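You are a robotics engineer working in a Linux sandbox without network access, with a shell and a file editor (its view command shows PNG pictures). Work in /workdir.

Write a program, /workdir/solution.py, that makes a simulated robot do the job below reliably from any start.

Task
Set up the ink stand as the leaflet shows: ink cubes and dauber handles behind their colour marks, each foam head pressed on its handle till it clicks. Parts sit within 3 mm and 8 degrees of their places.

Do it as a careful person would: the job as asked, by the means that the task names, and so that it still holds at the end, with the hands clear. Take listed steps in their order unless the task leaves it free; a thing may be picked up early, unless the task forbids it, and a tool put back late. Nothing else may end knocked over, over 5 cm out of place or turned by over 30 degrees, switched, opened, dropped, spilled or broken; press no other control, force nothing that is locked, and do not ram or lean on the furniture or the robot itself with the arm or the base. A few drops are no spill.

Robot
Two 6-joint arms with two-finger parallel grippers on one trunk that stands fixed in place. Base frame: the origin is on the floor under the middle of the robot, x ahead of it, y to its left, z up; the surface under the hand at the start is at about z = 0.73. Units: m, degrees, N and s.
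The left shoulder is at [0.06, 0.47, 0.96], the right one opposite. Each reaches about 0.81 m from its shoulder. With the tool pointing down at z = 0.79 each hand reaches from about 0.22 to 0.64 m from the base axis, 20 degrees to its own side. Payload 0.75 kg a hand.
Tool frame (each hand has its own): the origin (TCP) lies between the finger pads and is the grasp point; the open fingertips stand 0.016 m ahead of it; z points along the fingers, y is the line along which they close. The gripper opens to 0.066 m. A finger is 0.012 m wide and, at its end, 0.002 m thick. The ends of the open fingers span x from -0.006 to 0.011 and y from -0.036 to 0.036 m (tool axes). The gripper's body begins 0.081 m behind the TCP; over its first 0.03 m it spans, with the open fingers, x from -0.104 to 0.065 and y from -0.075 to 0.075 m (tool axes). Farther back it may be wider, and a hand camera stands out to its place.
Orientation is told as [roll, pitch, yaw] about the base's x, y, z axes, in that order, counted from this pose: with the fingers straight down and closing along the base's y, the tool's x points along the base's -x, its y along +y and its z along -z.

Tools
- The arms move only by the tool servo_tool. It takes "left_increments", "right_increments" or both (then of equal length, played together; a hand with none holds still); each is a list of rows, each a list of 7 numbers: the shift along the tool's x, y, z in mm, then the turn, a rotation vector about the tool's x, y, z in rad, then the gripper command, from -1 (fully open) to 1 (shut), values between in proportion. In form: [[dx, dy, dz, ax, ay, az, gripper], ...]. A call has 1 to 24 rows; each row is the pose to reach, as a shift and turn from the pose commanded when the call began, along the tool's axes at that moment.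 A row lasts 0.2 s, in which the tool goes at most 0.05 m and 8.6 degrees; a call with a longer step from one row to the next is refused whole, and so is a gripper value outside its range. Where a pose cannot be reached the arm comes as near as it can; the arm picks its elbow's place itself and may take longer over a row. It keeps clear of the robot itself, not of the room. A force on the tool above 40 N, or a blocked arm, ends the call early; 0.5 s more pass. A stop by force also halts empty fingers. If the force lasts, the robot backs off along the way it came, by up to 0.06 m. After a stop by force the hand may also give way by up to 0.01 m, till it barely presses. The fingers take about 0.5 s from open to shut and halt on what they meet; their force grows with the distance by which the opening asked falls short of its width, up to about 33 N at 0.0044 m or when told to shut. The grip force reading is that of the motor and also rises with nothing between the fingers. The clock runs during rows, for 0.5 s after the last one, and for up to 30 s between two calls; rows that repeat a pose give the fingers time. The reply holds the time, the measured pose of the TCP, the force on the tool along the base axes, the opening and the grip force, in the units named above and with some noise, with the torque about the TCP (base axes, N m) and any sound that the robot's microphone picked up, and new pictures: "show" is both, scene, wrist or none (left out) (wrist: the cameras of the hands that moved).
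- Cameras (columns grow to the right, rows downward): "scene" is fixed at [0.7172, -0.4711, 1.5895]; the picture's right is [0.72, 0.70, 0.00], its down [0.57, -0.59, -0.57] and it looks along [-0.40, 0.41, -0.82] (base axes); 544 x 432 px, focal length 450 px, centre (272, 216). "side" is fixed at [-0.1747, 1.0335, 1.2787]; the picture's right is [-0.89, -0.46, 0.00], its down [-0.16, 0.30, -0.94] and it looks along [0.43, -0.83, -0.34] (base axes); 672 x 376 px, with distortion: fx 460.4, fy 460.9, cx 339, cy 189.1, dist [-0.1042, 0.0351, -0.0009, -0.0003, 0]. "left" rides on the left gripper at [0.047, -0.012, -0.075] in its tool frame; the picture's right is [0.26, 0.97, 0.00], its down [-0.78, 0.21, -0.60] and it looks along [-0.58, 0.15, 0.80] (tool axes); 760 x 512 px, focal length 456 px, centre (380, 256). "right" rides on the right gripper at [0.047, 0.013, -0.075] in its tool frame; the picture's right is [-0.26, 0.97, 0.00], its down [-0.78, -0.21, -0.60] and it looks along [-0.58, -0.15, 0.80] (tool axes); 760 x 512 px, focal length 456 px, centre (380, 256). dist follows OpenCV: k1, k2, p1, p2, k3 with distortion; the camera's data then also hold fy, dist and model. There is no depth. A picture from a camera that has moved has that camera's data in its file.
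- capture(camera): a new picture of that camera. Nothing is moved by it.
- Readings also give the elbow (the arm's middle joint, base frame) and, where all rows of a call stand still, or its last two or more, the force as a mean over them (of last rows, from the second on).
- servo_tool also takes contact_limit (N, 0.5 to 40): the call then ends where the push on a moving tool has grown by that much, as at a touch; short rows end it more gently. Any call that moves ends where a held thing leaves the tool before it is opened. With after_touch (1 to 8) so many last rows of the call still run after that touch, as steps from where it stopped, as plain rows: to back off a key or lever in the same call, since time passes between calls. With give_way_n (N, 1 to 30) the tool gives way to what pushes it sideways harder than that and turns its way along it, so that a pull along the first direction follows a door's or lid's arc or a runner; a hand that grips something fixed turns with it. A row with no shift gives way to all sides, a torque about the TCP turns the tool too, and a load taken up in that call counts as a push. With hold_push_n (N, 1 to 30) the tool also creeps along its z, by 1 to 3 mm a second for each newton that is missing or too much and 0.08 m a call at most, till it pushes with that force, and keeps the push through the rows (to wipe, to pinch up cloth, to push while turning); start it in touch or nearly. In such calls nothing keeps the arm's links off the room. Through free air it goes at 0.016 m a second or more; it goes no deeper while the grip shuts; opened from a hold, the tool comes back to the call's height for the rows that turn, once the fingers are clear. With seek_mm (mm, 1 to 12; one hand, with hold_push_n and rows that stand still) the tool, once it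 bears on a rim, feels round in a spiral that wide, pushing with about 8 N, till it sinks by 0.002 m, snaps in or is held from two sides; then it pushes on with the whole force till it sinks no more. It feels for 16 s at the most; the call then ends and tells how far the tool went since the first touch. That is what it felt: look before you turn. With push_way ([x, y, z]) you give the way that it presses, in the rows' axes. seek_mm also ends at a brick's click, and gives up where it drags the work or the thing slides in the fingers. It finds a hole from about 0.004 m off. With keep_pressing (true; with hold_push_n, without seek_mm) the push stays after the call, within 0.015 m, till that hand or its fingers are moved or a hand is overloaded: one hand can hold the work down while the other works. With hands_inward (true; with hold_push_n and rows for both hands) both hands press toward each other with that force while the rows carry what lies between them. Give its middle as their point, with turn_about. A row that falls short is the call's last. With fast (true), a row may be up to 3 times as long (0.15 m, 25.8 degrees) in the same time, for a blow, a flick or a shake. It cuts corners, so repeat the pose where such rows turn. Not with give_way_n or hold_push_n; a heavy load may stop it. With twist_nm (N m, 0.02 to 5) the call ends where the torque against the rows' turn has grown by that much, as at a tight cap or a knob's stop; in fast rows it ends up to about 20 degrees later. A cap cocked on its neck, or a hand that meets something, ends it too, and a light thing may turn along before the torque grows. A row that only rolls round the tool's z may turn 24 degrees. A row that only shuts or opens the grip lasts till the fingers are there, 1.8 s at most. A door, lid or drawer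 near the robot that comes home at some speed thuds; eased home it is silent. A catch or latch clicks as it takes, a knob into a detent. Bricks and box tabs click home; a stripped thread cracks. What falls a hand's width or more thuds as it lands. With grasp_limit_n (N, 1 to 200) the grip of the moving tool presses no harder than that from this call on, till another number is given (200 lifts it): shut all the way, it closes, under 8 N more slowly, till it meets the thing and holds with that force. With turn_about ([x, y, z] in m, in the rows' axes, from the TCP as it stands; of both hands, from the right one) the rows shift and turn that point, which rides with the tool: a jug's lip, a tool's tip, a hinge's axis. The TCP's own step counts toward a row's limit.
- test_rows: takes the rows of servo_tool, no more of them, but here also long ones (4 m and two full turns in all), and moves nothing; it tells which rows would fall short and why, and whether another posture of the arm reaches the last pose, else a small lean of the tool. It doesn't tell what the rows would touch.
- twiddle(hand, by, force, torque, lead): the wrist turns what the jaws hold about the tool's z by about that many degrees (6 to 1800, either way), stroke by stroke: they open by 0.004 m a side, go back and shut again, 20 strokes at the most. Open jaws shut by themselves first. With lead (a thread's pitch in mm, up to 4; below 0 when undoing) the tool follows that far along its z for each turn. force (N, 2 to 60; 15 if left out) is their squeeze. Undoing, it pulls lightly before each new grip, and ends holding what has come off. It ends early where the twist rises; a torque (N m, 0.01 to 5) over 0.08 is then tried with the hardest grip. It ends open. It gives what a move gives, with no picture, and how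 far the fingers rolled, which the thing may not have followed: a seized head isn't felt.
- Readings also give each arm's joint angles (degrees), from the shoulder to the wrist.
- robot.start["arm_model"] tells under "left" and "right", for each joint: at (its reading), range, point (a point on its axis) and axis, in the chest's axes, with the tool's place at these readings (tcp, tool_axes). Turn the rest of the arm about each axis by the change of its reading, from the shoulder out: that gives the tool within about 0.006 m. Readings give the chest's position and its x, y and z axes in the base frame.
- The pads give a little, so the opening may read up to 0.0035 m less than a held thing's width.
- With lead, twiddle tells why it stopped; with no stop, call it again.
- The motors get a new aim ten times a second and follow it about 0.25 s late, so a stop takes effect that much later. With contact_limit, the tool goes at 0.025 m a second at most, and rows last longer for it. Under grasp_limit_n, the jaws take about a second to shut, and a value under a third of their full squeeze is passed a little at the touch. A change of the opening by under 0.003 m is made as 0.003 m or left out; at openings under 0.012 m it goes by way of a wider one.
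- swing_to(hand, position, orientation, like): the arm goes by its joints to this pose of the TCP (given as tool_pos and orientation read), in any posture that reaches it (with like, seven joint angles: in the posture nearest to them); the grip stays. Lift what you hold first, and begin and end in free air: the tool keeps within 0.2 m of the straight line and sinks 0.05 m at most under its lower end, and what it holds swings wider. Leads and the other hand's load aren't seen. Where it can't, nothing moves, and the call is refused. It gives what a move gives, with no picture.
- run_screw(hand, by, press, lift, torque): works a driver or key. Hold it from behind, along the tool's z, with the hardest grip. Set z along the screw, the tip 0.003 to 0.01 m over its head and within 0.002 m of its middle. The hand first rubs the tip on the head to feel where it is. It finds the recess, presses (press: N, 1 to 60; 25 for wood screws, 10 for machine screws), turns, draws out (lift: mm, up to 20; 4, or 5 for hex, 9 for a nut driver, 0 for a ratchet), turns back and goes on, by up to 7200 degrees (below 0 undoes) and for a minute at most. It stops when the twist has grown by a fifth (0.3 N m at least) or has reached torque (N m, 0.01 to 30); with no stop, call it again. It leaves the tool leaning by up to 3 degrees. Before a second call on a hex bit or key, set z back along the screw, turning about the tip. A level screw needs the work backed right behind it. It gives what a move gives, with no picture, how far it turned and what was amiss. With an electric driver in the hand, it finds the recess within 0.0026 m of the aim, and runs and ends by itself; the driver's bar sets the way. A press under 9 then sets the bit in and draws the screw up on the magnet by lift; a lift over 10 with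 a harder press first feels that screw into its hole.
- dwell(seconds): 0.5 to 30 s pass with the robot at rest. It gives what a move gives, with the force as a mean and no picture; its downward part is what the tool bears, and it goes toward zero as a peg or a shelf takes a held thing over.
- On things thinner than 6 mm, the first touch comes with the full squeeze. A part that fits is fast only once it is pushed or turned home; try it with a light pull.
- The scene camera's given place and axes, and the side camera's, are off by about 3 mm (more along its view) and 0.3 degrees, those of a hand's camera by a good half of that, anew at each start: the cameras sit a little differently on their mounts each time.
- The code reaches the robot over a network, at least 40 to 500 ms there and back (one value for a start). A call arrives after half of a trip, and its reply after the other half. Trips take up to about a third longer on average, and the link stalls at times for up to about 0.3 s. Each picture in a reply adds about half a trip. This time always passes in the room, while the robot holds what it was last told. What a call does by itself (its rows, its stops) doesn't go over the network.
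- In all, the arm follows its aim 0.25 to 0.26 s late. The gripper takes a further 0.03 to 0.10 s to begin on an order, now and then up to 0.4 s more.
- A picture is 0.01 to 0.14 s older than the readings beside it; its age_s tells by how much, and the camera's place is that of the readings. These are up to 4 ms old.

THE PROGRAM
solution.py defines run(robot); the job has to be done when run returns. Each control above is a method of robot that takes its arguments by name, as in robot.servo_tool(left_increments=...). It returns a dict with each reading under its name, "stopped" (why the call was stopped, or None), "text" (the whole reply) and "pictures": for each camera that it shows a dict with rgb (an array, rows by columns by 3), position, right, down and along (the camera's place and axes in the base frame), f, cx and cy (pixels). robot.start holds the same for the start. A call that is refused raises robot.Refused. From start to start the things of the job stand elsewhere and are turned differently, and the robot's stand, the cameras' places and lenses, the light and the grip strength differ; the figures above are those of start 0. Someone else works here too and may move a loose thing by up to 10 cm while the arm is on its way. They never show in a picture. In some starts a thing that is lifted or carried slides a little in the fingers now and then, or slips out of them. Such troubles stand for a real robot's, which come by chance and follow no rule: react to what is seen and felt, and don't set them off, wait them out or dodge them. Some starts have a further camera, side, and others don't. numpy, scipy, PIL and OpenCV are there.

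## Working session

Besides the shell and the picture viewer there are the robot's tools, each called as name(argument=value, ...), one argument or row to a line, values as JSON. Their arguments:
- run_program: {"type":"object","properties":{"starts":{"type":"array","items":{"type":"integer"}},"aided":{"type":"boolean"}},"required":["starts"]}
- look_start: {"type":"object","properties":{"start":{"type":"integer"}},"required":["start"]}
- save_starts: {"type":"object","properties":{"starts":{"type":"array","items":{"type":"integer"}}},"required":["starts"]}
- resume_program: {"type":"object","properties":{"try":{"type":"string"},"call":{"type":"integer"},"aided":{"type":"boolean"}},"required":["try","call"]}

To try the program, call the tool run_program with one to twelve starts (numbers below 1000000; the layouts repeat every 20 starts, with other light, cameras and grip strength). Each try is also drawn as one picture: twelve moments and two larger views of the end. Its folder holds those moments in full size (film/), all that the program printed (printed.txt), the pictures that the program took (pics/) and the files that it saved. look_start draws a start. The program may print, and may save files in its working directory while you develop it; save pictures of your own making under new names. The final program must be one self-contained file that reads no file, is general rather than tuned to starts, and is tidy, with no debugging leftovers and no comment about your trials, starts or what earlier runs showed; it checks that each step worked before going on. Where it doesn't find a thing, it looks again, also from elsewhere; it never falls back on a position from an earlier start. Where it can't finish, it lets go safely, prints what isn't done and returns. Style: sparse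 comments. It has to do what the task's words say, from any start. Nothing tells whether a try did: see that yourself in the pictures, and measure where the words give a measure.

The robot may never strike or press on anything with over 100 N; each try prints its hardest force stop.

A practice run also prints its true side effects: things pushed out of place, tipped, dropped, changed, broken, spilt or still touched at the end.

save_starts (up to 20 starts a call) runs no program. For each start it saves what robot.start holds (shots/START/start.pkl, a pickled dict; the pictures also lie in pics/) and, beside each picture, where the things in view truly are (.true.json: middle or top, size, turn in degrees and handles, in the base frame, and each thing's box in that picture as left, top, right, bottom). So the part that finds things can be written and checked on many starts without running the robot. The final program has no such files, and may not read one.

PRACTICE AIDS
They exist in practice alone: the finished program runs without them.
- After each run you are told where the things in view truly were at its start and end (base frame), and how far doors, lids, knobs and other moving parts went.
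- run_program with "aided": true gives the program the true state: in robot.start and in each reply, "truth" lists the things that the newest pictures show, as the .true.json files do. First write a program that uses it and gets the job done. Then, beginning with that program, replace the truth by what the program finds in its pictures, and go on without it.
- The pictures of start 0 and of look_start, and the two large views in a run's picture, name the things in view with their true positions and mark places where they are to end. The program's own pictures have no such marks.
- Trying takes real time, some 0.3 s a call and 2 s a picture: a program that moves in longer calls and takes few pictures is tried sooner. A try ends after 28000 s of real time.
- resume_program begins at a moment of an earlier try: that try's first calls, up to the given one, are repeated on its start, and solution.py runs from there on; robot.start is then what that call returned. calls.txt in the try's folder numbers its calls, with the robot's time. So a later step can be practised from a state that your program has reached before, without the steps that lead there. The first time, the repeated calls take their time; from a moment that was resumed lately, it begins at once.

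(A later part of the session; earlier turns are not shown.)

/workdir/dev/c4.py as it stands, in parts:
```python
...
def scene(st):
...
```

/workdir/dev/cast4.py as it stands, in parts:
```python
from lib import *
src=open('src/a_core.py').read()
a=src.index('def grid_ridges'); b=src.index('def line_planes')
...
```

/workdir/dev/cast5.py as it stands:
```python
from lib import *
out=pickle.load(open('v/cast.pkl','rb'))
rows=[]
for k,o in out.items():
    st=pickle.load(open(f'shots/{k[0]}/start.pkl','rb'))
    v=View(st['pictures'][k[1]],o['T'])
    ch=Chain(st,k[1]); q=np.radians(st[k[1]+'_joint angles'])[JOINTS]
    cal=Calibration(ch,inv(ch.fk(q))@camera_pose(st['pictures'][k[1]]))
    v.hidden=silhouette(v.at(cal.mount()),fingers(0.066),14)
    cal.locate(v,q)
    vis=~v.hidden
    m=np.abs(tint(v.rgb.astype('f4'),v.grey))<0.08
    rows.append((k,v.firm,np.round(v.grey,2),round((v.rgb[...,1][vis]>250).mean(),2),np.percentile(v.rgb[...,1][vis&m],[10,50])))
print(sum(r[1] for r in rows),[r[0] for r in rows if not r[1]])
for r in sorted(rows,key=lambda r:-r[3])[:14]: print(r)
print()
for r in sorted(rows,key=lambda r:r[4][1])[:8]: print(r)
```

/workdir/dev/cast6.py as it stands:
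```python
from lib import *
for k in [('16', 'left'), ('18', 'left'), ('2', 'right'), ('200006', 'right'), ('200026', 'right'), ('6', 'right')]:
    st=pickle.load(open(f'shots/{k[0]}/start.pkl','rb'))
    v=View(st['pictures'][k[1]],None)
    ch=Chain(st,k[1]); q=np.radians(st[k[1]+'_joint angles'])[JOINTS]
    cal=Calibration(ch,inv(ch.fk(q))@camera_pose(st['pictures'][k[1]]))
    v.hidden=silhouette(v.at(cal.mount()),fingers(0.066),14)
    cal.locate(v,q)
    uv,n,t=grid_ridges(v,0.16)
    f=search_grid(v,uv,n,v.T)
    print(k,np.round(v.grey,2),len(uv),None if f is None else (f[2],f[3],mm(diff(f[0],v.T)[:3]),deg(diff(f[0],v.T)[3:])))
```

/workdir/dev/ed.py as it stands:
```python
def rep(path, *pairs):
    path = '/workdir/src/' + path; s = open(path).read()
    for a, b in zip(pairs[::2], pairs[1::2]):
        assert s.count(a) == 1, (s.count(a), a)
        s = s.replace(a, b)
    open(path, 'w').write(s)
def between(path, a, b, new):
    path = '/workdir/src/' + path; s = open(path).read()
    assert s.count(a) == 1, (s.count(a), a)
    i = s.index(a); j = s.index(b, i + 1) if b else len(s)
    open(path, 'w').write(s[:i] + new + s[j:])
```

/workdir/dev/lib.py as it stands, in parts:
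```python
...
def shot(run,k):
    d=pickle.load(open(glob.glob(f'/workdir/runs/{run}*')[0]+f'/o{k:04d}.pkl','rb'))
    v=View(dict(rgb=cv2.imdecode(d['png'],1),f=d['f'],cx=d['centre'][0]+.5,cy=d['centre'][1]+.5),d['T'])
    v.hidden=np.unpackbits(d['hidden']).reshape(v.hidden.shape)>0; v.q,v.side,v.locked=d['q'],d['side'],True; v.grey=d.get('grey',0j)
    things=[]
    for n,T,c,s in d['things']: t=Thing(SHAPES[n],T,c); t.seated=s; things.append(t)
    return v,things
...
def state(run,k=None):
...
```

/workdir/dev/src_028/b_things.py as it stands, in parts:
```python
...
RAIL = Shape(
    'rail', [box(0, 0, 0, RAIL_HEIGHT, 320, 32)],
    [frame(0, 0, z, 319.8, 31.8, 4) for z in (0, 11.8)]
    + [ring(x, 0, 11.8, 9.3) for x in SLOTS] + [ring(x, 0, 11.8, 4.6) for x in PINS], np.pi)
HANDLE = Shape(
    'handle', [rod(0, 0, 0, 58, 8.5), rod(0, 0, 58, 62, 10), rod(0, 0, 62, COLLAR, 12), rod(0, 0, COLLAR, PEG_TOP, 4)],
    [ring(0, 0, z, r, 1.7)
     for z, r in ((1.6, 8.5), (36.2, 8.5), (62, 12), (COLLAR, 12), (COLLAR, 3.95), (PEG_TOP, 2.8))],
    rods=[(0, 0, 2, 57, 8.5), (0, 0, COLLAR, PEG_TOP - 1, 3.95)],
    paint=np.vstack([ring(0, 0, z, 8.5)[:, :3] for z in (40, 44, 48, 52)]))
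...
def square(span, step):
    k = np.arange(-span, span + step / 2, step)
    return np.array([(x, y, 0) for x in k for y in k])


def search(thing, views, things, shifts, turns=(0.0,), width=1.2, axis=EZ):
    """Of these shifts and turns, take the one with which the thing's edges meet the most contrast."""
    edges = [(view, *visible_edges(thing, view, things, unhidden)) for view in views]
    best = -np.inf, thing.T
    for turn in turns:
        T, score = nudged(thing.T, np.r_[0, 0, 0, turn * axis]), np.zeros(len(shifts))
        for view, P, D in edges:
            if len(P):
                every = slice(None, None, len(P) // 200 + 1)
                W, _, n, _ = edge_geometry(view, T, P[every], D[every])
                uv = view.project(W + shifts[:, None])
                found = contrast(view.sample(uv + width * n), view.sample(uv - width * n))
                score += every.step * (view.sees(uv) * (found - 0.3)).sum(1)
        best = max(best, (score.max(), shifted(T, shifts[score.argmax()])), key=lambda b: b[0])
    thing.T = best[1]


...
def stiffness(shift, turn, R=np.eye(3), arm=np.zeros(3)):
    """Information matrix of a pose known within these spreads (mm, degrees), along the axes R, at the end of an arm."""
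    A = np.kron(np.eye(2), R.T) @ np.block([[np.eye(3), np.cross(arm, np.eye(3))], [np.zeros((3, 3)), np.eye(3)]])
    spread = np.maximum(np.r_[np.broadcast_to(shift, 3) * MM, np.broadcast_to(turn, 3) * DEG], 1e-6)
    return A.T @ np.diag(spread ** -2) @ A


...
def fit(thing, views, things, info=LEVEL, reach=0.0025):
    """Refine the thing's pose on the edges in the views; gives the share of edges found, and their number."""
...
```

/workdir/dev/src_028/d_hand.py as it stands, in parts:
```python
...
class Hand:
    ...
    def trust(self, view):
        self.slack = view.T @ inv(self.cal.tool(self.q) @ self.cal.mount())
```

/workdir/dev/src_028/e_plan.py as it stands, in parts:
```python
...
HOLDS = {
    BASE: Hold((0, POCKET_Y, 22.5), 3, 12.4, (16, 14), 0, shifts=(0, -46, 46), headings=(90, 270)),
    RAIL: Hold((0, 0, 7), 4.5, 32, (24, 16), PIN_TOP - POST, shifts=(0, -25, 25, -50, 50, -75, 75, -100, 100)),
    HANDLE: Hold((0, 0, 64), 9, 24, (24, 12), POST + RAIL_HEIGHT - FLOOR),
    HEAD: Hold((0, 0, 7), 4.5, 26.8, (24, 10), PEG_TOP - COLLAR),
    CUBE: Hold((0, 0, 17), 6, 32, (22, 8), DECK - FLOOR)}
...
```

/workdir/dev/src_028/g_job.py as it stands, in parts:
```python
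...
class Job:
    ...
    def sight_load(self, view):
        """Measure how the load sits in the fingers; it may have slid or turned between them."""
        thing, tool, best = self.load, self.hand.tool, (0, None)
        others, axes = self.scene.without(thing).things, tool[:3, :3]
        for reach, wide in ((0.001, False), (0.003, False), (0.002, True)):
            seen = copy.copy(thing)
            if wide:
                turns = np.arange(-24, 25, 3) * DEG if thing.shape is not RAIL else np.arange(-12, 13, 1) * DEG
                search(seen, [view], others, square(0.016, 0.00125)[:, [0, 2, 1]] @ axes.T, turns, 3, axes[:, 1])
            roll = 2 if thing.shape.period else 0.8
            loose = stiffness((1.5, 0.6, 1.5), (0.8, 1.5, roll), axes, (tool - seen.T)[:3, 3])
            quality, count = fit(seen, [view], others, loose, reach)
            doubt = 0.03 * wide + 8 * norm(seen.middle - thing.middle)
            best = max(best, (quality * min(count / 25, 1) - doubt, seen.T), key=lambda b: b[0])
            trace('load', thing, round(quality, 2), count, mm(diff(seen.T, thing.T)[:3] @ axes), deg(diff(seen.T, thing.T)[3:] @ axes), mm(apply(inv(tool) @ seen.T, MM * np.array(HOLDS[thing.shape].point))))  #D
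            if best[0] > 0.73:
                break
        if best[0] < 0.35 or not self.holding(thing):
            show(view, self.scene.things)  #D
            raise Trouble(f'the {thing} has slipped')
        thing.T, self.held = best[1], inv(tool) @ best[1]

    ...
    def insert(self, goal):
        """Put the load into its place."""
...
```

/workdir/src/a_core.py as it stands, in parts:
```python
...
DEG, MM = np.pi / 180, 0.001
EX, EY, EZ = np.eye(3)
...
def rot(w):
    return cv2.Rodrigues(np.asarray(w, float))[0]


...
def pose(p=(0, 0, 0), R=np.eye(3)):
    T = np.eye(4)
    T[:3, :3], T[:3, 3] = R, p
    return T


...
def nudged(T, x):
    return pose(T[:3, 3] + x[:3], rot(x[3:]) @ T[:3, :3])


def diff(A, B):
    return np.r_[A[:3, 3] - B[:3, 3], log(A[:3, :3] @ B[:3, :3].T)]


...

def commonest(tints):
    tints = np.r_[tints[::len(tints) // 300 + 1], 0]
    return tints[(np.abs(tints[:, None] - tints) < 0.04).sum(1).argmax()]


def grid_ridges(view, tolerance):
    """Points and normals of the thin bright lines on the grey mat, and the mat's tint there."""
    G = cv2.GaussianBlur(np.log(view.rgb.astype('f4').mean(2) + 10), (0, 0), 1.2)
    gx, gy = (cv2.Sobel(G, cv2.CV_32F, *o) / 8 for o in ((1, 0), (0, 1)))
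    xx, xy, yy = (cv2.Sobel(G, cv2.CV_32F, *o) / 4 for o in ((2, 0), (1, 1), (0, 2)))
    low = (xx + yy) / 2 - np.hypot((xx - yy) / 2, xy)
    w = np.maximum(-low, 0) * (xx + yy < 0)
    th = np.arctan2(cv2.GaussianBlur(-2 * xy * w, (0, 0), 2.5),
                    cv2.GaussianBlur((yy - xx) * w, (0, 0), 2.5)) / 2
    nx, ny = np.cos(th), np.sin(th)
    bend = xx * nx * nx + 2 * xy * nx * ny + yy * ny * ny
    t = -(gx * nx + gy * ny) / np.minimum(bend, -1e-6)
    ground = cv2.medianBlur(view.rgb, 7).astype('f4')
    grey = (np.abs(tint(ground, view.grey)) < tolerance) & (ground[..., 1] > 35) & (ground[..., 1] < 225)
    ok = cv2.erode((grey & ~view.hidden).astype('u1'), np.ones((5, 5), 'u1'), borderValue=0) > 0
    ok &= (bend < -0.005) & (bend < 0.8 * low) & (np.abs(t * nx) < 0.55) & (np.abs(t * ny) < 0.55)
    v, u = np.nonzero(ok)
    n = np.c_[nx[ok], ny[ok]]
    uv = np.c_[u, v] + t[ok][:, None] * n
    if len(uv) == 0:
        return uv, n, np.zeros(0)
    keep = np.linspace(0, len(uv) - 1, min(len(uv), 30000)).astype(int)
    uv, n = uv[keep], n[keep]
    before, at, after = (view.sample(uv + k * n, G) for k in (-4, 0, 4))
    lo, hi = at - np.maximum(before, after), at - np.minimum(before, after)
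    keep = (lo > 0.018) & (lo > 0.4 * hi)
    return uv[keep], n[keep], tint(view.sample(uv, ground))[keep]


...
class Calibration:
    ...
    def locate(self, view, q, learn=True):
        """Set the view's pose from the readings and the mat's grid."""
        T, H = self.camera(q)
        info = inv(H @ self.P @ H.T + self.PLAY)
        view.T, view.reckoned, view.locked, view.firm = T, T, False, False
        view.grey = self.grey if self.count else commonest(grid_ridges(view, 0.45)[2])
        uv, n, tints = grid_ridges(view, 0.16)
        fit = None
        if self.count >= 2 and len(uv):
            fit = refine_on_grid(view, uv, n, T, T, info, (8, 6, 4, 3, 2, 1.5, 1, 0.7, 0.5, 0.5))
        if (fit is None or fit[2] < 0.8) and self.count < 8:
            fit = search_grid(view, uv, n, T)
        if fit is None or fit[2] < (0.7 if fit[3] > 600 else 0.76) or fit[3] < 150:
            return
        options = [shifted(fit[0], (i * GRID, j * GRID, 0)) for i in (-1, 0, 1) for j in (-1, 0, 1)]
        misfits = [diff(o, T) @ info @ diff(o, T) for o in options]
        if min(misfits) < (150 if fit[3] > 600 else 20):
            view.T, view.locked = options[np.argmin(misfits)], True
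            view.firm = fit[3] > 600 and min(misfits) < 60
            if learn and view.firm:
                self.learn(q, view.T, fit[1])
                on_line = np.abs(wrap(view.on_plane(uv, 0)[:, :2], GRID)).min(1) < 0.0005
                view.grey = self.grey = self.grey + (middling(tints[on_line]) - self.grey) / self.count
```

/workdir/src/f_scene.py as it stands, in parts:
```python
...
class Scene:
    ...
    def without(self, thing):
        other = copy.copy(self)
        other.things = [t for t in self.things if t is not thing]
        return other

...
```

```bash
cd /workdir && python - <<'E'
import sys; sys.path.insert(0,'dev')
from ed import *
rep('b_things.py',
"width=1.2, axis=EZ):","width=1.2, axis=EZ, arm=np.zeros(3)):",
"""        T, score = nudged(thing.T, np.r_[0, 0, 0, turn * axis]), np.zeros(len(shifts))
""","""        T, score = nudged(thing.T, np.r_[arm - rot(turn * axis) @ arm, turn * axis]), np.zeros(len(shifts))
""")
between('g_job.py',"        others, axes = self.scene.without(thing).things, tool[:3, :3]\n","            best = max(best, (quality * min","""        others, axes, arm = self.scene.without(thing).things, tool[:3, :3], (tool - thing.T)[:3, 3]
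        turns = np.arange(-12, 13, 1 if thing.shape is RAIL else 1.5) * DEG
        searches = [(0.004, turns, axes[:, 0])] * (thing.shape is HANDLE)
        searches += [(0.016, turns * (1 if thing.shape is RAIL else 2), axes[:, 1])]
        for reach, wide in [(0.001, None), (0.003, None)] + [(0.002, wide) for wide in searches]:
            seen = copy.copy(thing)
            if wide:
                search(seen, [view], others, square(wide[0], 0.00125)[:, [0, 2, 1]] @ axes.T, wide[1], 3, wide[2], arm)
            roll = 2 if thing.shape.period else 0.8
            loose = stiffness((1.5, 0.6, 1.5), (0.8, 1.5, roll), axes, (tool - seen.T)[:3, 3])
            quality, count = fit(seen, [view], others, loose, reach)
            doubt = 0.03 * bool(wide) + 8 * norm(seen.middle - thing.middle)
""")
E
cat > dev/ld.py <<'E'
from lib import *
LOG=[]
def trace(*a): LOG.append(' '.join(map(str,a)))
import lib; lib.trace=trace
def redo(run,k,name,job,perturb=None):
    v,things=shot(run,k)
    hand=[h for h in job.hands if h.side==v.side][0]
    thing=[t for t in things if str(t)==name][0]
    hand.q=v.q; hand.trust(v); hand.width=HOLDS[thing.shape].width*MM-0.001
    job.hand,job.load,job.scene.things=hand,thing,things
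    T0=thing.T
    if perturb is not None:
        tool=hand.tool; thing.T=tool@pose(perturb[:3],rot(perturb[3:]))@inv(tool)@thing.T
    LOG.clear()
    try: job.sight_load(v); return diff(thing.T,T0)
    except Trouble as e: return None
if __name__=='__main__':
    job=state('034_start200062')
    for k in (86,93,102):
        print(k,redo('034_start200062',k,'orange handle',job)); print('\n'.join(LOG))
    rng=np.random.default_rng(0); res=collections.defaultdict(list)
    for run in sys.argv[1:]:
        job=state(run); seen=set()
        for l in open(glob.glob(f'runs/{run}*')[0]+'/trace.txt'):
            w=l.split()
            if w[2]!='load': continue
            name='rail' if w[3]=='rail' else w[3]+' '+w[4]; k=int(w[0])
            if name in seen or not glob.glob(f'runs/{run}*/o{k:04d}.pkl'): continue
            seen.add(name); kind=name.split()[-1]
            for tag,p in (('none',None),('slide',np.r_[rng.uniform(-6,6)*MM,0,rng.uniform(-6,6)*MM,0,rng.uniform(-10,10)*DEG*(0.4 if kind=='rail' else 1),0]),('lean',np.r_[0,0,0,rng.choice([-1,1])*rng.uniform(4,9)*DEG,0,0])):
                if tag=='lean' and kind!='handle': continue
                d=redo(run,k,name,job,p)
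                res[kind,tag].append(99 if d is None else norm(d[:3])*1e3)
    for k,v in res.items(): print(k,len(v),np.round(np.sort(v)[[len(v)//2,-3,-2,-1]],1))
E
python dev/ld.py 034_start200031 034_start200099 034_start100191 034_start200090
```

```text
86 [ 0.007  0.007  0.002  0.102 -0.119  0.018]
load orange handle 0.2 127 [ 0.6  0.2 -0.2] [-0.7  0.6  0.1] [ 1.3 -0.4  7.6]
load orange handle 0.22 130 [ 0.1  4.1 -1.3] [-3.7 -0.2  0.5] [1.7 0.2 6.5]
load orange handle 0.74 127 [ 0.4  9.8 -2.3] [-9.   0.   0.2] [1.8 0.  6.2]
load orange handle 0.2 115 [-42.7  -0.1  -9.9] [  0.4 -23.9  -0.1] [-14.9   0.5  -0.3]
93 [ 0.009  0.005  0.002  0.059 -0.153  0.02 ]
load orange handle 0.23 127 [ 1.   1.1 -0.8] [-1.5  0.7  0.2] [ 1.4 -0.4  7.3]
load orange handle 0.25 128 [ 0.6  2.6 -1.1] [-2.7  0.3  0.4] [ 1.5 -0.4  6.9]
load orange handle 0.71 127 [ 0.6 10.3 -2.5] [-9.4  0.1  0.2] [1.8 0.  6.3]
load orange handle 0.19 102 [-17.4  -0.5   2.4] [  0.  -15.1  -0. ] [ 0.6 -0.4 10.3]
102 [ 0.008  0.001  0.003  0.003 -0.132  0.015]
load orange handle 0.21 123 [ 0.2 -1.3 -1.6] [ 0.5 -0.4 -0.1] [ 1.8 -0.6  6.5]
load orange handle 0.22 124 [ 2.4 -0.5 -2.3] [-0.2  1.3  0.1] [ 2.1 -0.6  6. ]
load orange handle 0.73 127 [-1.9  7.8 -2.8] [-7.2 -2.5  0.1] [ 2.  -0.1  5.5]
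load orange handle 0.34 77 [-28.    1.4   1.3] [ -0.7 -23.8   0. ] [-0.5  0.7 11.3]
('rail', 'none') 4 [0. 0. 0. 0.]
('rail', 'slide') 4 [0.1 0.  0.1 0.2]
('handle', 'none') 24 [0.  0.  0.  0.1]
('handle', 'slide') 24 [0.1 0.1 0.2 0.3]
('handle', 'lean') 24 [0.  0.1 0.2 0.2]
('head', 'none') 24 [0.1 0.1 0.1 0.2]
('head', 'slide') 24 [0.1 0.3 0.3 1.8]
('cube', 'none') 24 [0.  0.1 0.1 0.1]
('cube', 'slide') 24 [0.  0.1 0.1 0.1]
```

```bash
cd /workdir && python - <<'E'
import sys; sys.path.insert(0,'dev')
from ed import *
between('a_core.py','def commonest(','def grid_ridges','''def likeliest_grey(tints):
    """The commonest tint, with cool ones preferred to those of paper and wood."""
    tints = np.r_[tints[::len(tints) // 300 + 1], 0]
    return tints[((np.abs(tints[:, None] - tints) < 0.04).sum(1) * np.exp(-4 * tints.imag)).argmax()]


''')
rep('a_core.py',"else commonest(","else likeliest_grey(")
E
python dev/cast6.py | cut -c1-100; python dev/cast5.py | head -1; ./build.sh; python dev/lint.py
```

```text
('16', 'left') (0.01+0.05j) 3781 (np.float64(0.45476261570618093), np.int64(1523), array([-12.2,  13
('18', 'left') (-0.01-0j) 4424 (np.float64(0.4740325865580448), np.int64(1862), array([  5.1,  14.8,
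('2', 'right') (-0.06-0.05j) 2473 (np.float64(0.9986888111888111), np.int64(2285), array([ 0., -0., 
('200006', 'right') (-0.01-0.02j) 3917 (np.float64(0.3754442649434572), np.int64(1162), array([  3.1
('200026', 'right') (-0.05-0.06j) 3682 (np.float64(0.45468369829683697), np.int64(1495), array([ 16.
('6', 'right') (-0.06-0.01j) 3801 (np.float64(0.4139590854392298), np.int64(1376), array([ 13.2, -10
233 [('16', 'left'), ('18', 'left'), ('200006', 'right'), ('200026', 'right'), ('200066', 'right'), ('200086', 'right'), ('6', 'right')]
unused globals ['PLAYS', 'SHOWN', '_init', 'shape']
unknown attrs ['Refused', '__module__', 'as_matrix', 'as_rotvec', 'default_rng', 'exists', 'integers', 'servo_tool', 'step', 'swing_to', 'uniform']
unused methods/attrs ['persistent_id', 'persistent_load']
long lines [1924, 1927, 1928, 1934, 1965]
```

run_program(
  starts=[300000,300021,300042,300063,300084,300105,300126,300147,300169,300194,300217,300238],
)

```text
start 300000: the program ran to its end; ended at 829 s after 426 calls; force stops 0; side effects: none; picture: runs/035_start300000/film.png
truly, at the start (base frame, m): ink stand base middle [0.48, -0.02, 0.765], turned -90.0 degrees; dauber rail middle [0.324, -0.023, 0.745], turned -114.0 degrees; ink cube middle [0.329, 0.256, 0.75], turned -83.0 degrees; dauber handle middle [0.432, 0.188, 0.775], turned -90.0 degrees; ink cube middle [0.524, 0.319, 0.75], turned -83.0 degrees; dauber handle middle [0.53, 0.256, 0.775], turned -90.0 degrees; ink cube middle [0.339, 0.321, 0.75], turned -95.0 degrees; dauber handle middle [0.343, 0.189, 0.775], turned -90.0 degrees; ink cube middle [0.429, -0.298, 0.75], turned -82.0 degrees; dauber handle middle [0.521, -0.362, 0.775], turned -90.0 degrees; ink cube middle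 [0.531, -0.295, 0.75], turned -103.0 degrees; dauber handle middle [0.336, -0.292, 0.775], turned -90.0 degrees; ink cube middle [0.338, -0.359, 0.75], turned -95.0 degrees; dauber handle middle [0.429, -0.359, 0.775], turned -90.0 degrees; foam head middle [0.531, 0.187, 0.751], turned -90.0 degrees; foam head middle [0.424, 0.255, 0.751], turned -90.0 degrees
truly, at the end (base frame, m): ink stand base middle [0.48, -0.02, 0.765], turned -90.0 degrees; dauber rail middle [0.516, -0.021, 0.781], turned -90.0 degrees; ink cube middle [0.457, 0.094, 0.768], turned -90.0 degrees; dauber handle middle [0.516, 0.095, 0.793], turned -92.0 degrees; ink cube middle [0.456, 0.049, 0.768], turned -90.0 degrees; dauber handle middle [0.515, 0.049, 0.793], turned -123.0 degrees; ink cube middle [0.456, 0.003, 0.768], turned -90.0 degrees; dauber handle middle [0.515, 0.003, 0.793], turned -76.0 degrees; ink cube middle [0.456, -0.043, 0.768], turned -90.0 degrees; dauber handle middle [0.516, -0.043, 0.793], turned -64.0 degrees; ink cube middle [0.455, -0.089, 0.768], turned -90.0 degrees; dauber handle middle [0.515, -0.09, 0.793], turned -73.0 degrees; ink cube middle [0.456, -0.135, 0.768], turned -90.0 degrees; dauber handle middle [0.516, -0.136, 0.793], turned -79.0 degrees; foam head middle [0.516, 0.095, 0.835], turned -77.0 degrees; foam head middle [0.515, 0.049, 0.835], turned -120.0 degrees
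The ink stand is set up.

start 300021: the program ran to its end; ended at 1034 s after 577 calls; force stops 0; side effects: none; picture: runs/035_start300021/film.png
truly, at the start (base frame, m): ink stand base middle [0.58, -0.12, 0.765], turned -90.0 degrees; dauber rail middle [0.445, -0.12, 0.745], turned -90.0 degrees; ink cube middle [0.429, 0.156, 0.75], turned -83.0 degrees; dauber handle middle [0.532, 0.088, 0.775], turned -90.0 degrees; ink cube middle [0.624, 0.219, 0.75], turned -83.0 degrees; dauber handle middle [0.63, 0.156, 0.775], turned -90.0 degrees; ink cube middle [0.439, 0.221, 0.75], turned -95.0 degrees; dauber handle middle [0.443, 0.089, 0.775], turned -90.0 degrees; ink cube middle [0.529, -0.398, 0.75], turned -82.0 degrees; dauber handle middle [0.621, -0.462, 0.775], turned -90.0 degrees; ink cube middle [0.631, -0.395, 0.75], turned -103.0 degrees; dauber handle middle [0.436, -0.392, 0.775], turned -90.0 degrees; ink cube middle [0.424, -0.459, 0.75], turned -19.0 degrees; dauber handle middle [0.529, -0.459, 0.775], turned -90.0 degrees; foam head middle [0.631, 0.087, 0.751], turned -90.0 degrees; foam head middle [0.524, 0.155, 0.751], turned -90.0 degrees
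truly, at the end (base frame, m): ink stand base middle [0.542, -0.124, 0.765], turned -93.0 degrees; dauber rail middle [0.578, -0.126, 0.781], turned -93.0 degrees; ink cube middle [0.523, -0.008, 0.768], turned -93.0 degrees; dauber handle middle [0.584, -0.012, 0.793], turned -69.0 degrees; ink cube middle [0.522, -0.054, 0.768], turned -93.0 degrees; dauber handle middle [0.581, -0.057, 0.793], turned -84.0 degrees; ink cube middle [0.519, -0.1, 0.768], turned -92.0 degrees; dauber handle middle [0.578, -0.103, 0.793], turned -91.0 degrees; ink cube middle [0.517, -0.146, 0.768], turned -93.0 degrees; dauber handle middle [0.577, -0.149, 0.793], turned -64.0 degrees; ink cube middle [0.514, -0.192, 0.768], turned -93.0 degrees; dauber handle middle [0.574, -0.196, 0.793], turned -72.0 degrees; ink cube middle [0.513, -0.238, 0.768], turned -3.0 degrees; dauber handle middle [0.572, -0.241, 0.793], turned -63.0 degrees; foam head middle [0.584, -0.012, 0.835], turned -36.0 degrees; foam head middle [0.581, -0.057, 0.835], turned -117.0 degrees
the red head is not where it was
The ink stand is set up.

start 300042: the program ran to its end; ended at 783 s after 433 calls; force stops 0; side effects: none; picture: runs/035_start300042/film.png
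truly, at the start (base frame, m): ink stand base middle [0.425, -0.028, 0.765], turned -90.0 degrees; dauber rail middle [0.29, -0.028, 0.745], turned -90.0 degrees; ink cube middle [0.274, 0.248, 0.75], turned -83.0 degrees; dauber handle middle [0.378, 0.18, 0.775], turned -90.0 degrees; ink cube middle [0.47, 0.311, 0.75], turned -83.0 degrees; dauber handle middle [0.475, 0.248, 0.775], turned -90.0 degrees; ink cube middle [0.284, 0.313, 0.75], turned -95.0 degrees; dauber handle middle [0.288, 0.18, 0.775], turned -90.0 degrees; ink cube middle [0.374, -0.306, 0.75], turned -82.0 degrees; dauber handle middle [0.467, -0.37, 0.775], turned -90.0 degrees; ink cube middle [0.477, -0.303, 0.75], turned -103.0 degrees; dauber handle middle [0.281, -0.3, 0.775], turned -90.0 degrees; ink cube middle [0.283, -0.367, 0.75], turned -95.0 degrees; dauber handle middle [0.374, -0.367, 0.775], turned -90.0 degrees; foam head middle [0.476, 0.179, 0.751], turned -90.0 degrees; foam head middle [0.369, 0.247, 0.751], turned -90.0 degrees
truly, at the end (base frame, m): ink stand base middle [0.425, -0.028, 0.765], turned -90.0 degrees; dauber rail middle [0.462, -0.027, 0.781], turned -90.0 degrees; ink cube middle [0.401, 0.087, 0.768], turned -90.0 degrees; dauber handle middle [0.461, 0.088, 0.793], turned -99.0 degrees; ink cube middle [0.401, 0.041, 0.768], turned -90.0 degrees; dauber handle middle [0.462, 0.041, 0.793], turned -98.0 degrees; ink cube middle [0.402, -0.006, 0.768], turned -90.0 degrees; dauber handle middle [0.461, -0.004, 0.793], turned -85.0 degrees; ink cube middle [0.402, -0.05, 0.768], turned -90.0 degrees; dauber handle middle [0.461, -0.05, 0.793], turned -70.0 degrees; ink cube middle [0.402, -0.096, 0.768], turned -90.0 degrees; dauber handle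 middle [0.462, -0.096, 0.793], turned -80.0 degrees; ink cube middle [0.402, -0.143, 0.768], turned -90.0 degrees; dauber handle middle [0.462, -0.142, 0.793], turned -84.0 degrees; foam head middle [0.461, 0.088, 0.835], turned -79.0 degrees; foam head middle [0.462, 0.041, 0.835], turned -108.0 degrees
The ink stand is set up.

start 300063: the program ran to its end; ended at 1305 s after 714 calls; force stops 0; side effects: none; picture: runs/035_start300063/film.png
truly, at the start (base frame, m): ink stand base middle [0.404, -0.037, 0.765], turned 96.0 degrees; dauber rail middle [0.292, -0.034, 0.745], turned -89.0 degrees; ink cube middle [0.272, 0.242, 0.75], turned -83.0 degrees; dauber handle middle [0.377, 0.175, 0.775], turned -89.0 degrees; ink cube middle [0.467, 0.308, 0.75], turned -83.0 degrees; dauber handle middle [0.473, 0.244, 0.775], turned -89.0 degrees; ink cube middle [0.282, 0.307, 0.75], turned -95.0 degrees; dauber handle middle [0.287, 0.175, 0.775], turned -89.0 degrees; ink cube middle [0.378, -0.31, 0.75], turned -81.0 degrees; dauber handle middle [0.472, -0.373, 0.775], turned -89.0 degrees; ink cube middle [0.481, -0.307, 0.75], turned -102.0 degrees; dauber handle middle [0.285, -0.306, 0.775], turned -89.0 degrees; ink cube middle [0.288, -0.372, 0.75], turned -95.0 degrees; dauber handle middle [0.379, -0.372, 0.775], turned -89.0 degrees; foam head middle [0.475, 0.175, 0.751], turned -89.0 degrees; foam head middle [0.367, 0.243, 0.751], turned -89.0 degrees
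truly, at the end (base frame, m): ink stand base middle [0.404, -0.037, 0.765], turned 96.0 degrees; dauber rail middle [0.368, -0.041, 0.781], turned -84.0 degrees; ink cube middle [0.438, -0.149, 0.768], turned -84.0 degrees; dauber handle middle [0.379, -0.156, 0.793], turned -97.0 degrees; ink cube middle [0.435, -0.103, 0.768], turned -84.0 degrees; dauber handle middle [0.375, -0.11, 0.793], turned -113.0 degrees; ink cube middle [0.43, -0.057, 0.768], turned -85.0 degrees; dauber handle middle [0.37, -0.064, 0.793], turned -88.0 degrees; ink cube middle [0.425, -0.013, 0.768], turned -84.0 degrees; dauber handle middle [0.366, -0.018, 0.793], turned -78.0 degrees; ink cube middle [0.422, 0.033, 0.768], turned -84.0 degrees; dauber handle middle [0.362, 0.027, 0.793], turned -81.0 degrees; ink cube middle [0.417, 0.079, 0.768], turned -85.0 degrees; dauber handle middle [0.357, 0.073, 0.793], turned -57.0 degrees; foam head middle [0.379, -0.156, 0.835], turned -73.0 degrees; foam head middle [0.375, -0.11, 0.835], turned -83.0 degrees
the right hand was stopped: stopped in row 5 (right hand): the held thing left the tool; the commanded pose is now the measured one
the left hand was stopped: stopped in row 6 (left hand): the held thing left the tool; the commanded pose is now the measured one
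The ink stand is set up.

start 300084: the program ran to its end; ended at 898 s after 517 calls; force stops 0; side effects: none; picture: runs/035_start300084/film.png
truly, at the start (base frame, m): ink stand base middle [0.524, -0.127, 0.765], turned -89.0 degrees; dauber rail middle [0.389, -0.129, 0.745], turned -89.0 degrees; ink cube middle [0.375, 0.139, 0.75], turned -23.0 degrees; dauber handle middle [0.473, 0.08, 0.775], turned -89.0 degrees; ink cube middle [0.563, 0.213, 0.75], turned -83.0 degrees; dauber handle middle [0.569, 0.15, 0.775], turned -89.0 degrees; ink cube middle [0.378, 0.212, 0.75], turned -95.0 degrees; dauber handle middle [0.383, 0.08, 0.775], turned -89.0 degrees; ink cube middle [0.476, -0.405, 0.75], turned -81.0 degrees; dauber handle middle [0.57, -0.468, 0.775], turned -89.0 degrees; ink cube middle [0.579, -0.401, 0.75], turned -102.0 degrees; dauber handle middle [0.383, -0.401, 0.775], turned -89.0 degrees; ink cube middle [0.386, -0.468, 0.75], turned -94.0 degrees; dauber handle middle [0.477, -0.467, 0.775], turned -89.0 degrees; foam head middle [0.587, 0.09, 0.751], turned -61.0 degrees; foam head middle [0.464, 0.148, 0.751], turned -89.0 degrees
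truly, at the end (base frame, m): ink stand base middle [0.524, -0.127, 0.765], turned -89.0 degrees; dauber rail middle [0.56, -0.126, 0.781], turned -89.0 degrees; ink cube middle [0.498, -0.013, 0.768], turned -89.0 degrees; dauber handle middle [0.558, -0.011, 0.793], turned -100.0 degrees; ink cube middle [0.499, -0.058, 0.768], turned -89.0 degrees; dauber handle middle [0.558, -0.057, 0.793], turned -82.0 degrees; ink cube middle [0.5, -0.104, 0.768], turned -89.0 degrees; dauber handle middle [0.559, -0.103, 0.793], turned -93.0 degrees; ink cube middle [0.5, -0.15, 0.768], turned -89.0 degrees; dauber handle middle [0.56, -0.149, 0.793], turned -60.0 degrees; ink cube middle [0.501, -0.196, 0.768], turned -89.0 degrees; dauber handle middle [0.561, -0.195, 0.793], turned -70.0 degrees; ink cube middle [0.502, -0.242, 0.768], turned -89.0 degrees; dauber handle middle [0.562, -0.241, 0.793], turned -69.0 degrees; foam head middle [0.558, -0.011, 0.835], turned -75.0 degrees; foam head middle [0.558, -0.057, 0.835], turned -114.0 degrees
The ink stand is set up.

start 300105: the program ran to its end; ended at 928 s after 513 calls; force stops 0; side effects: none; picture: runs/035_start300105/film.png
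truly, at the start (base frame, m): ink stand base middle [0.531, -0.019, 0.765], turned -90.0 degrees; dauber rail middle [0.396, -0.019, 0.745], turned -90.0 degrees; ink cube middle [0.38, 0.257, 0.75], turned -83.0 degrees; dauber handle middle [0.484, 0.189, 0.775], turned -90.0 degrees; ink cube middle [0.576, 0.32, 0.75], turned -83.0 degrees; dauber handle middle [0.581, 0.257, 0.775], turned -90.0 degrees; ink cube middle [0.391, 0.323, 0.75], turned -96.0 degrees; dauber handle middle [0.394, 0.19, 0.775], turned -90.0 degrees; ink cube middle [0.48, -0.296, 0.75], turned -82.0 degrees; dauber handle middle [0.572, -0.361, 0.775], turned -90.0 degrees; ink cube middle [0.582, -0.294, 0.75], turned -103.0 degrees; dauber handle middle [0.387, -0.291, 0.775], turned -90.0 degrees; ink cube middle [0.389, -0.357, 0.75], turned -95.0 degrees; dauber handle middle [0.48, -0.358, 0.775], turned -90.0 degrees; foam head middle [0.583, 0.188, 0.751], turned -90.0 degrees; foam head middle [0.463, 0.24, 0.751], turned -168.0 degrees
truly, at the end (base frame, m): ink stand base middle [0.513, -0.036, 0.765], turned -90.0 degrees; dauber rail middle [0.549, -0.036, 0.781], turned -91.0 degrees; ink cube middle [0.49, 0.079, 0.768], turned -91.0 degrees; dauber handle middle [0.55, 0.079, 0.793], turned -84.0 degrees; ink cube middle [0.49, 0.033, 0.768], turned -90.0 degrees; dauber handle middle [0.55, 0.033, 0.793], turned -119.0 degrees; ink cube middle [0.489, -0.012, 0.768], turned -91.0 degrees; dauber handle middle [0.549, -0.014, 0.793], turned -78.0 degrees; ink cube middle [0.49, -0.058, 0.768], turned -90.0 degrees; dauber handle middle [0.549, -0.06, 0.793], turned -81.0 degrees; ink cube middle [0.489, -0.104, 0.768], turned -90.0 degrees; dauber handle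 middle [0.548, -0.105, 0.793], turned -79.0 degrees; ink cube middle [0.488, -0.15, 0.768], turned -91.0 degrees; dauber handle middle [0.549, -0.151, 0.793], turned -69.0 degrees; foam head middle [0.55, 0.079, 0.835], turned -82.0 degrees; foam head middle [0.55, 0.033, 0.835], turned 174.0 degrees
the rail is not where it was
The ink stand is set up.

start 300126: the program ran to its end; ended at 774 s after 444 calls; force stops 0; side effects: none; picture: runs/035_start300126/film.png
truly, at the start (base frame, m): ink stand base middle [0.48, -0.02, 0.765], turned -90.0 degrees; dauber rail middle [0.345, -0.02, 0.745], turned -90.0 degrees; ink cube middle [0.329, 0.256, 0.75], turned -83.0 degrees; dauber handle middle [0.432, 0.188, 0.775], turned -90.0 degrees; ink cube middle [0.524, 0.319, 0.75], turned -83.0 degrees; dauber handle middle [0.53, 0.256, 0.775], turned -90.0 degrees; ink cube middle [0.339, 0.321, 0.75], turned -95.0 degrees; dauber handle middle [0.343, 0.189, 0.775], turned -90.0 degrees; ink cube middle [0.429, -0.298, 0.75], turned -82.0 degrees; dauber handle middle [0.521, -0.362, 0.775], turned -90.0 degrees; ink cube middle [0.531, -0.295, 0.75], turned -103.0 degrees; dauber handle middle [0.336, -0.292, 0.775], turned -90.0 degrees; ink cube middle [0.338, -0.359, 0.75], turned -95.0 degrees; dauber handle middle [0.429, -0.359, 0.775], turned -90.0 degrees; foam head middle [0.531, 0.187, 0.751], turned -90.0 degrees; foam head middle [0.424, 0.255, 0.751], turned -90.0 degrees
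truly, at the end (base frame, m): ink stand base middle [0.48, -0.02, 0.765], turned -90.0 degrees; dauber rail middle [0.516, -0.02, 0.781], turned -90.0 degrees; ink cube middle [0.456, 0.094, 0.768], turned -91.0 degrees; dauber handle middle [0.516, 0.095, 0.793], turned -89.0 degrees; ink cube middle [0.456, 0.049, 0.768], turned -90.0 degrees; dauber handle middle [0.516, 0.049, 0.793], turned -120.0 degrees; ink cube middle [0.457, 0.002, 0.768], turned -90.0 degrees; dauber handle middle [0.517, 0.003, 0.793], turned -80.0 degrees; ink cube middle [0.457, -0.043, 0.768], turned -90.0 degrees; dauber handle middle [0.515, -0.044, 0.793], turned -67.0 degrees; ink cube middle [0.456, -0.088, 0.768], turned -90.0 degrees; dauber handle middle [0.516, -0.09, 0.793], turned -90.0 degrees; ink cube middle [0.456, -0.135, 0.768], turned -90.0 degrees; dauber handle middle [0.516, -0.136, 0.793], turned -70.0 degrees; foam head middle [0.516, 0.095, 0.835], turned -80.0 degrees; foam head middle [0.516, 0.049, 0.835], turned -125.0 degrees
The ink stand is set up.

start 300147: the program ran to its end; ended at 1082 s after 530 calls; force stops 0; side effects: none; picture: runs/035_start300147/film.png
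truly, at the start (base frame, m): ink stand base middle [0.58, -0.02, 0.765], turned -90.0 degrees; dauber rail middle [0.445, -0.02, 0.745], turned -90.0 degrees; ink cube middle [0.429, 0.256, 0.75], turned -83.0 degrees; dauber handle middle [0.532, 0.188, 0.775], turned -90.0 degrees; ink cube middle [0.624, 0.319, 0.75], turned -83.0 degrees; dauber handle middle [0.629, 0.256, 0.775], turned -90.0 degrees; ink cube middle [0.439, 0.321, 0.75], turned -95.0 degrees; dauber handle middle [0.443, 0.189, 0.775], turned -90.0 degrees; ink cube middle [0.529, -0.298, 0.75], turned -82.0 degrees; dauber handle middle [0.621, -0.362, 0.775], turned -90.0 degrees; ink cube middle [0.631, -0.295, 0.75], turned -103.0 degrees; dauber handle middle [0.436, -0.292, 0.775], turned -90.0 degrees; ink cube middle [0.438, -0.359, 0.75], turned -95.0 degrees; dauber handle middle [0.529, -0.359, 0.775], turned -90.0 degrees; foam head middle [0.631, 0.187, 0.751], turned -90.0 degrees; foam head middle [0.524, 0.256, 0.751], turned -90.0 degrees
truly, at the end (base frame, m): ink stand base middle [0.544, -0.027, 0.765], turned -96.0 degrees; dauber rail middle [0.579, -0.031, 0.781], turned -96.0 degrees; ink cube middle [0.532, 0.089, 0.768], turned -96.0 degrees; dauber handle middle [0.591, 0.084, 0.793], turned -90.0 degrees; ink cube middle [0.528, 0.043, 0.768], turned -96.0 degrees; dauber handle middle [0.587, 0.037, 0.793], turned -96.0 degrees; ink cube middle [0.522, -0.002, 0.768], turned -96.0 degrees; dauber handle middle [0.582, -0.008, 0.793], turned -87.0 degrees; ink cube middle [0.518, -0.048, 0.768], turned -95.0 degrees; dauber handle middle [0.578, -0.054, 0.793], turned -66.0 degrees; ink cube middle [0.514, -0.093, 0.768], turned -95.0 degrees; dauber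 handle middle [0.572, -0.1, 0.793], turned -71.0 degrees; ink cube middle [0.509, -0.139, 0.768], turned -96.0 degrees; dauber handle middle [0.568, -0.146, 0.793], turned -65.0 degrees; foam head middle [0.591, 0.084, 0.835], turned -87.0 degrees; foam head middle [0.587, 0.037, 0.835], turned -112.0 degrees
The ink stand is set up.

start 300169: the program ran to its end; ended at 833 s after 463 calls; force stops 0; side effects: none; picture: runs/035_start300169/film.png
truly, at the start (base frame, m): ink stand base middle [0.424, -0.076, 0.765], turned -90.0 degrees; dauber rail middle [0.289, -0.076, 0.745], turned -90.0 degrees; ink cube middle [0.274, 0.2, 0.75], turned -83.0 degrees; dauber handle middle [0.377, 0.132, 0.775], turned -90.0 degrees; ink cube middle [0.469, 0.263, 0.75], turned -83.0 degrees; dauber handle middle [0.485, 0.188, 0.775], turned 50.0 degrees; ink cube middle [0.284, 0.265, 0.75], turned -96.0 degrees; dauber handle middle [0.287, 0.132, 0.775], turned -90.0 degrees; ink cube middle [0.373, -0.354, 0.75], turned -82.0 degrees; dauber handle middle [0.465, -0.418, 0.775], turned -90.0 degrees; ink cube middle [0.476, -0.352, 0.75], turned -103.0 degrees; dauber handle middle [0.28, -0.348, 0.775], turned -90.0 degrees; ink cube middle [0.282, -0.415, 0.75], turned -95.0 degrees; dauber handle middle [0.373, -0.415, 0.775], turned -90.0 degrees; foam head middle [0.476, 0.13, 0.751], turned -90.0 degrees; foam head middle [0.369, 0.199, 0.751], turned -90.0 degrees
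truly, at the end (base frame, m): ink stand base middle [0.425, -0.076, 0.765], turned -90.0 degrees; dauber rail middle [0.46, -0.076, 0.781], turned -90.0 degrees; ink cube middle [0.4, 0.039, 0.768], turned -91.0 degrees; dauber handle middle [0.461, 0.039, 0.793], turned -90.0 degrees; ink cube middle [0.401, -0.007, 0.768], turned -90.0 degrees; dauber handle middle [0.46, -0.007, 0.793], turned 25.0 degrees; ink cube middle [0.401, -0.053, 0.768], turned -90.0 degrees; dauber handle middle [0.461, -0.053, 0.793], turned -112.0 degrees; ink cube middle [0.4, -0.099, 0.768], turned -90.0 degrees; dauber handle middle [0.46, -0.099, 0.793], turned -74.0 degrees; ink cube middle [0.401, -0.145, 0.768], turned -90.0 degrees; dauber handle middle [0.46, -0.146, 0.793], turned -81.0 degrees; ink cube middle [0.401, -0.191, 0.768], turned -90.0 degrees; dauber handle middle [0.46, -0.191, 0.793], turned -81.0 degrees; foam head middle [0.461, 0.039, 0.835], turned -77.0 degrees; foam head middle [0.46, -0.007, 0.835], turned -115.0 degrees
The ink stand is set up.

start 300194: the program ran to its end; ended at 886 s after 459 calls; force stops 0; side effects: none; picture: runs/035_start300194/film.png
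truly, at the start (base frame, m): ink stand base middle [0.48, -0.02, 0.765], turned -90.0 degrees; dauber rail middle [0.307, 0.002, 0.745], turned 111.0 degrees; ink cube middle [0.329, 0.256, 0.75], turned -83.0 degrees; dauber handle middle [0.432, 0.188, 0.775], turned -90.0 degrees; ink cube middle [0.524, 0.319, 0.75], turned -83.0 degrees; dauber handle middle [0.529, 0.256, 0.775], turned -90.0 degrees; ink cube middle [0.339, 0.321, 0.75], turned -95.0 degrees; dauber handle middle [0.343, 0.189, 0.775], turned -90.0 degrees; ink cube middle [0.429, -0.298, 0.75], turned -82.0 degrees; dauber handle middle [0.539, -0.372, 0.775], turned 152.0 degrees; ink cube middle [0.531, -0.295, 0.75], turned -103.0 degrees; dauber handle middle [0.336, -0.292, 0.775], turned -90.0 degrees; ink cube middle [0.338, -0.359, 0.75], turned -95.0 degrees; dauber handle middle [0.429, -0.359, 0.775], turned -90.0 degrees; foam head middle [0.531, 0.187, 0.751], turned -90.0 degrees; foam head middle [0.424, 0.255, 0.751], turned -90.0 degrees
truly, at the end (base frame, m): ink stand base middle [0.48, -0.02, 0.765], turned -90.0 degrees; dauber rail middle [0.516, -0.019, 0.781], turned 90.0 degrees; ink cube middle [0.456, 0.095, 0.768], turned -90.0 degrees; dauber handle middle [0.516, 0.096, 0.793], turned -80.0 degrees; ink cube middle [0.456, 0.049, 0.768], turned -90.0 degrees; dauber handle middle [0.516, 0.049, 0.793], turned -101.0 degrees; ink cube middle [0.455, 0.004, 0.768], turned -90.0 degrees; dauber handle middle [0.515, 0.004, 0.793], turned -80.0 degrees; ink cube middle [0.456, -0.043, 0.768], turned -90.0 degrees; dauber handle middle [0.516, -0.043, 0.793], turned -176.0 degrees; ink cube middle [0.455, -0.089, 0.768], turned -90.0 degrees; dauber handle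 middle [0.516, -0.089, 0.793], turned -79.0 degrees; ink cube middle [0.456, -0.134, 0.768], turned -90.0 degrees; dauber handle middle [0.516, -0.135, 0.793], turned -80.0 degrees; foam head middle [0.516, 0.096, 0.835], turned -58.0 degrees; foam head middle [0.516, 0.049, 0.835], turned -97.0 degrees
The ink stand is set up.

start 300217: the program ran to its end; ended at 929 s after 466 calls; force stops 0; side effects: none; picture: runs/035_start300217/film.png
truly, at the start (base frame, m): ink stand base middle [0.47, -0.038, 0.765], turned -88.0 degrees; dauber rail middle [0.311, -0.039, 0.745], turned -78.0 degrees; ink cube middle [0.311, 0.233, 0.75], turned -82.0 degrees; dauber handle middle [0.416, 0.169, 0.775], turned -88.0 degrees; ink cube middle [0.505, 0.302, 0.75], turned -82.0 degrees; dauber handle middle [0.512, 0.239, 0.775], turned -88.0 degrees; ink cube middle [0.319, 0.299, 0.75], turned -94.0 degrees; dauber handle middle [0.327, 0.166, 0.775], turned -88.0 degrees; ink cube middle [0.427, -0.317, 0.75], turned -80.0 degrees; dauber handle middle [0.521, -0.379, 0.775], turned -88.0 degrees; ink cube middle [0.529, -0.312, 0.75], turned -101.0 degrees; dauber handle middle [0.333, -0.314, 0.775], turned -88.0 degrees; ink cube middle [0.338, -0.381, 0.75], turned -94.0 degrees; dauber handle middle [0.428, -0.378, 0.775], turned -88.0 degrees; foam head middle [0.515, 0.17, 0.751], turned -88.0 degrees; foam head middle [0.406, 0.236, 0.751], turned -88.0 degrees
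truly, at the end (base frame, m): ink stand base middle [0.47, -0.038, 0.765], turned -88.0 degrees; dauber rail middle [0.505, -0.037, 0.781], turned -88.0 degrees; ink cube middle [0.442, 0.077, 0.768], turned -88.0 degrees; dauber handle middle [0.503, 0.078, 0.793], turned -89.0 degrees; ink cube middle [0.444, 0.03, 0.768], turned -88.0 degrees; dauber handle middle [0.504, 0.032, 0.793], turned -107.0 degrees; ink cube middle [0.446, -0.016, 0.768], turned -88.0 degrees; dauber handle middle [0.504, -0.013, 0.793], turned -79.0 degrees; ink cube middle [0.447, -0.061, 0.768], turned -88.0 degrees; dauber handle middle [0.507, -0.06, 0.793], turned -79.0 degrees; ink cube middle [0.448, -0.107, 0.768], turned -88.0 degrees; dauber handle middle [0.507, -0.106, 0.793], turned -79.0 degrees; ink cube middle [0.449, -0.153, 0.768], turned -88.0 degrees; dauber handle middle [0.509, -0.152, 0.793], turned -77.0 degrees; foam head middle [0.503, 0.078, 0.835], turned -57.0 degrees; foam head middle [0.504, 0.032, 0.835], turned -120.0 degrees
the orange cube is not where it was
The ink stand is set up.

start 300238: the program ran to its end; ended at 772 s after 444 calls; force stops 0; side effects: none; picture: runs/035_start300238/film.png
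truly, at the start (base frame, m): ink stand base middle [0.43, -0.02, 0.765], turned -90.0 degrees; dauber rail middle [0.262, -0.031, 0.745], turned -98.0 degrees; ink cube middle [0.279, 0.256, 0.75], turned -83.0 degrees; dauber handle middle [0.382, 0.188, 0.775], turned -90.0 degrees; ink cube middle [0.474, 0.319, 0.75], turned -83.0 degrees; dauber handle middle [0.48, 0.256, 0.775], turned -90.0 degrees; ink cube middle [0.289, 0.321, 0.75], turned -95.0 degrees; dauber handle middle [0.293, 0.189, 0.775], turned -90.0 degrees; ink cube middle [0.379, -0.298, 0.75], turned -82.0 degrees; dauber handle middle [0.471, -0.362, 0.775], turned -90.0 degrees; ink cube middle [0.481, -0.295, 0.75], turned -103.0 degrees; dauber handle middle [0.3, -0.309, 0.775], turned 143.0 degrees; ink cube middle [0.288, -0.359, 0.75], turned -95.0 degrees; dauber handle middle [0.379, -0.359, 0.775], turned -90.0 degrees; foam head middle [0.479, 0.201, 0.751], turned 122.0 degrees; foam head middle [0.355, 0.239, 0.751], turned 94.0 degrees
truly, at the end (base frame, m): ink stand base middle [0.43, -0.02, 0.765], turned -90.0 degrees; dauber rail middle [0.466, -0.02, 0.781], turned -90.0 degrees; ink cube middle [0.406, 0.094, 0.768], turned -90.0 degrees; dauber handle middle [0.466, 0.096, 0.793], turned -100.0 degrees; ink cube middle [0.406, 0.05, 0.768], turned -90.0 degrees; dauber handle middle [0.466, 0.05, 0.793], turned -118.0 degrees; ink cube middle [0.406, 0.002, 0.768], turned -90.0 degrees; dauber handle middle [0.466, 0.003, 0.793], turned -96.0 degrees; ink cube middle [0.406, -0.043, 0.768], turned -90.0 degrees; dauber handle middle [0.466, -0.042, 0.793], turned -62.0 degrees; ink cube middle [0.406, -0.089, 0.768], turned -90.0 degrees; dauber handle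 middle [0.465, -0.089, 0.793], turned 141.0 degrees; ink cube middle [0.406, -0.135, 0.768], turned -90.0 degrees; dauber handle middle [0.465, -0.134, 0.793], turned -83.0 degrees; foam head middle [0.466, 0.096, 0.835], turned 62.0 degrees; foam head middle [0.466, 0.05, 0.835], turned 101.0 degrees
the red head is not where it was
The ink stand is set up.
```

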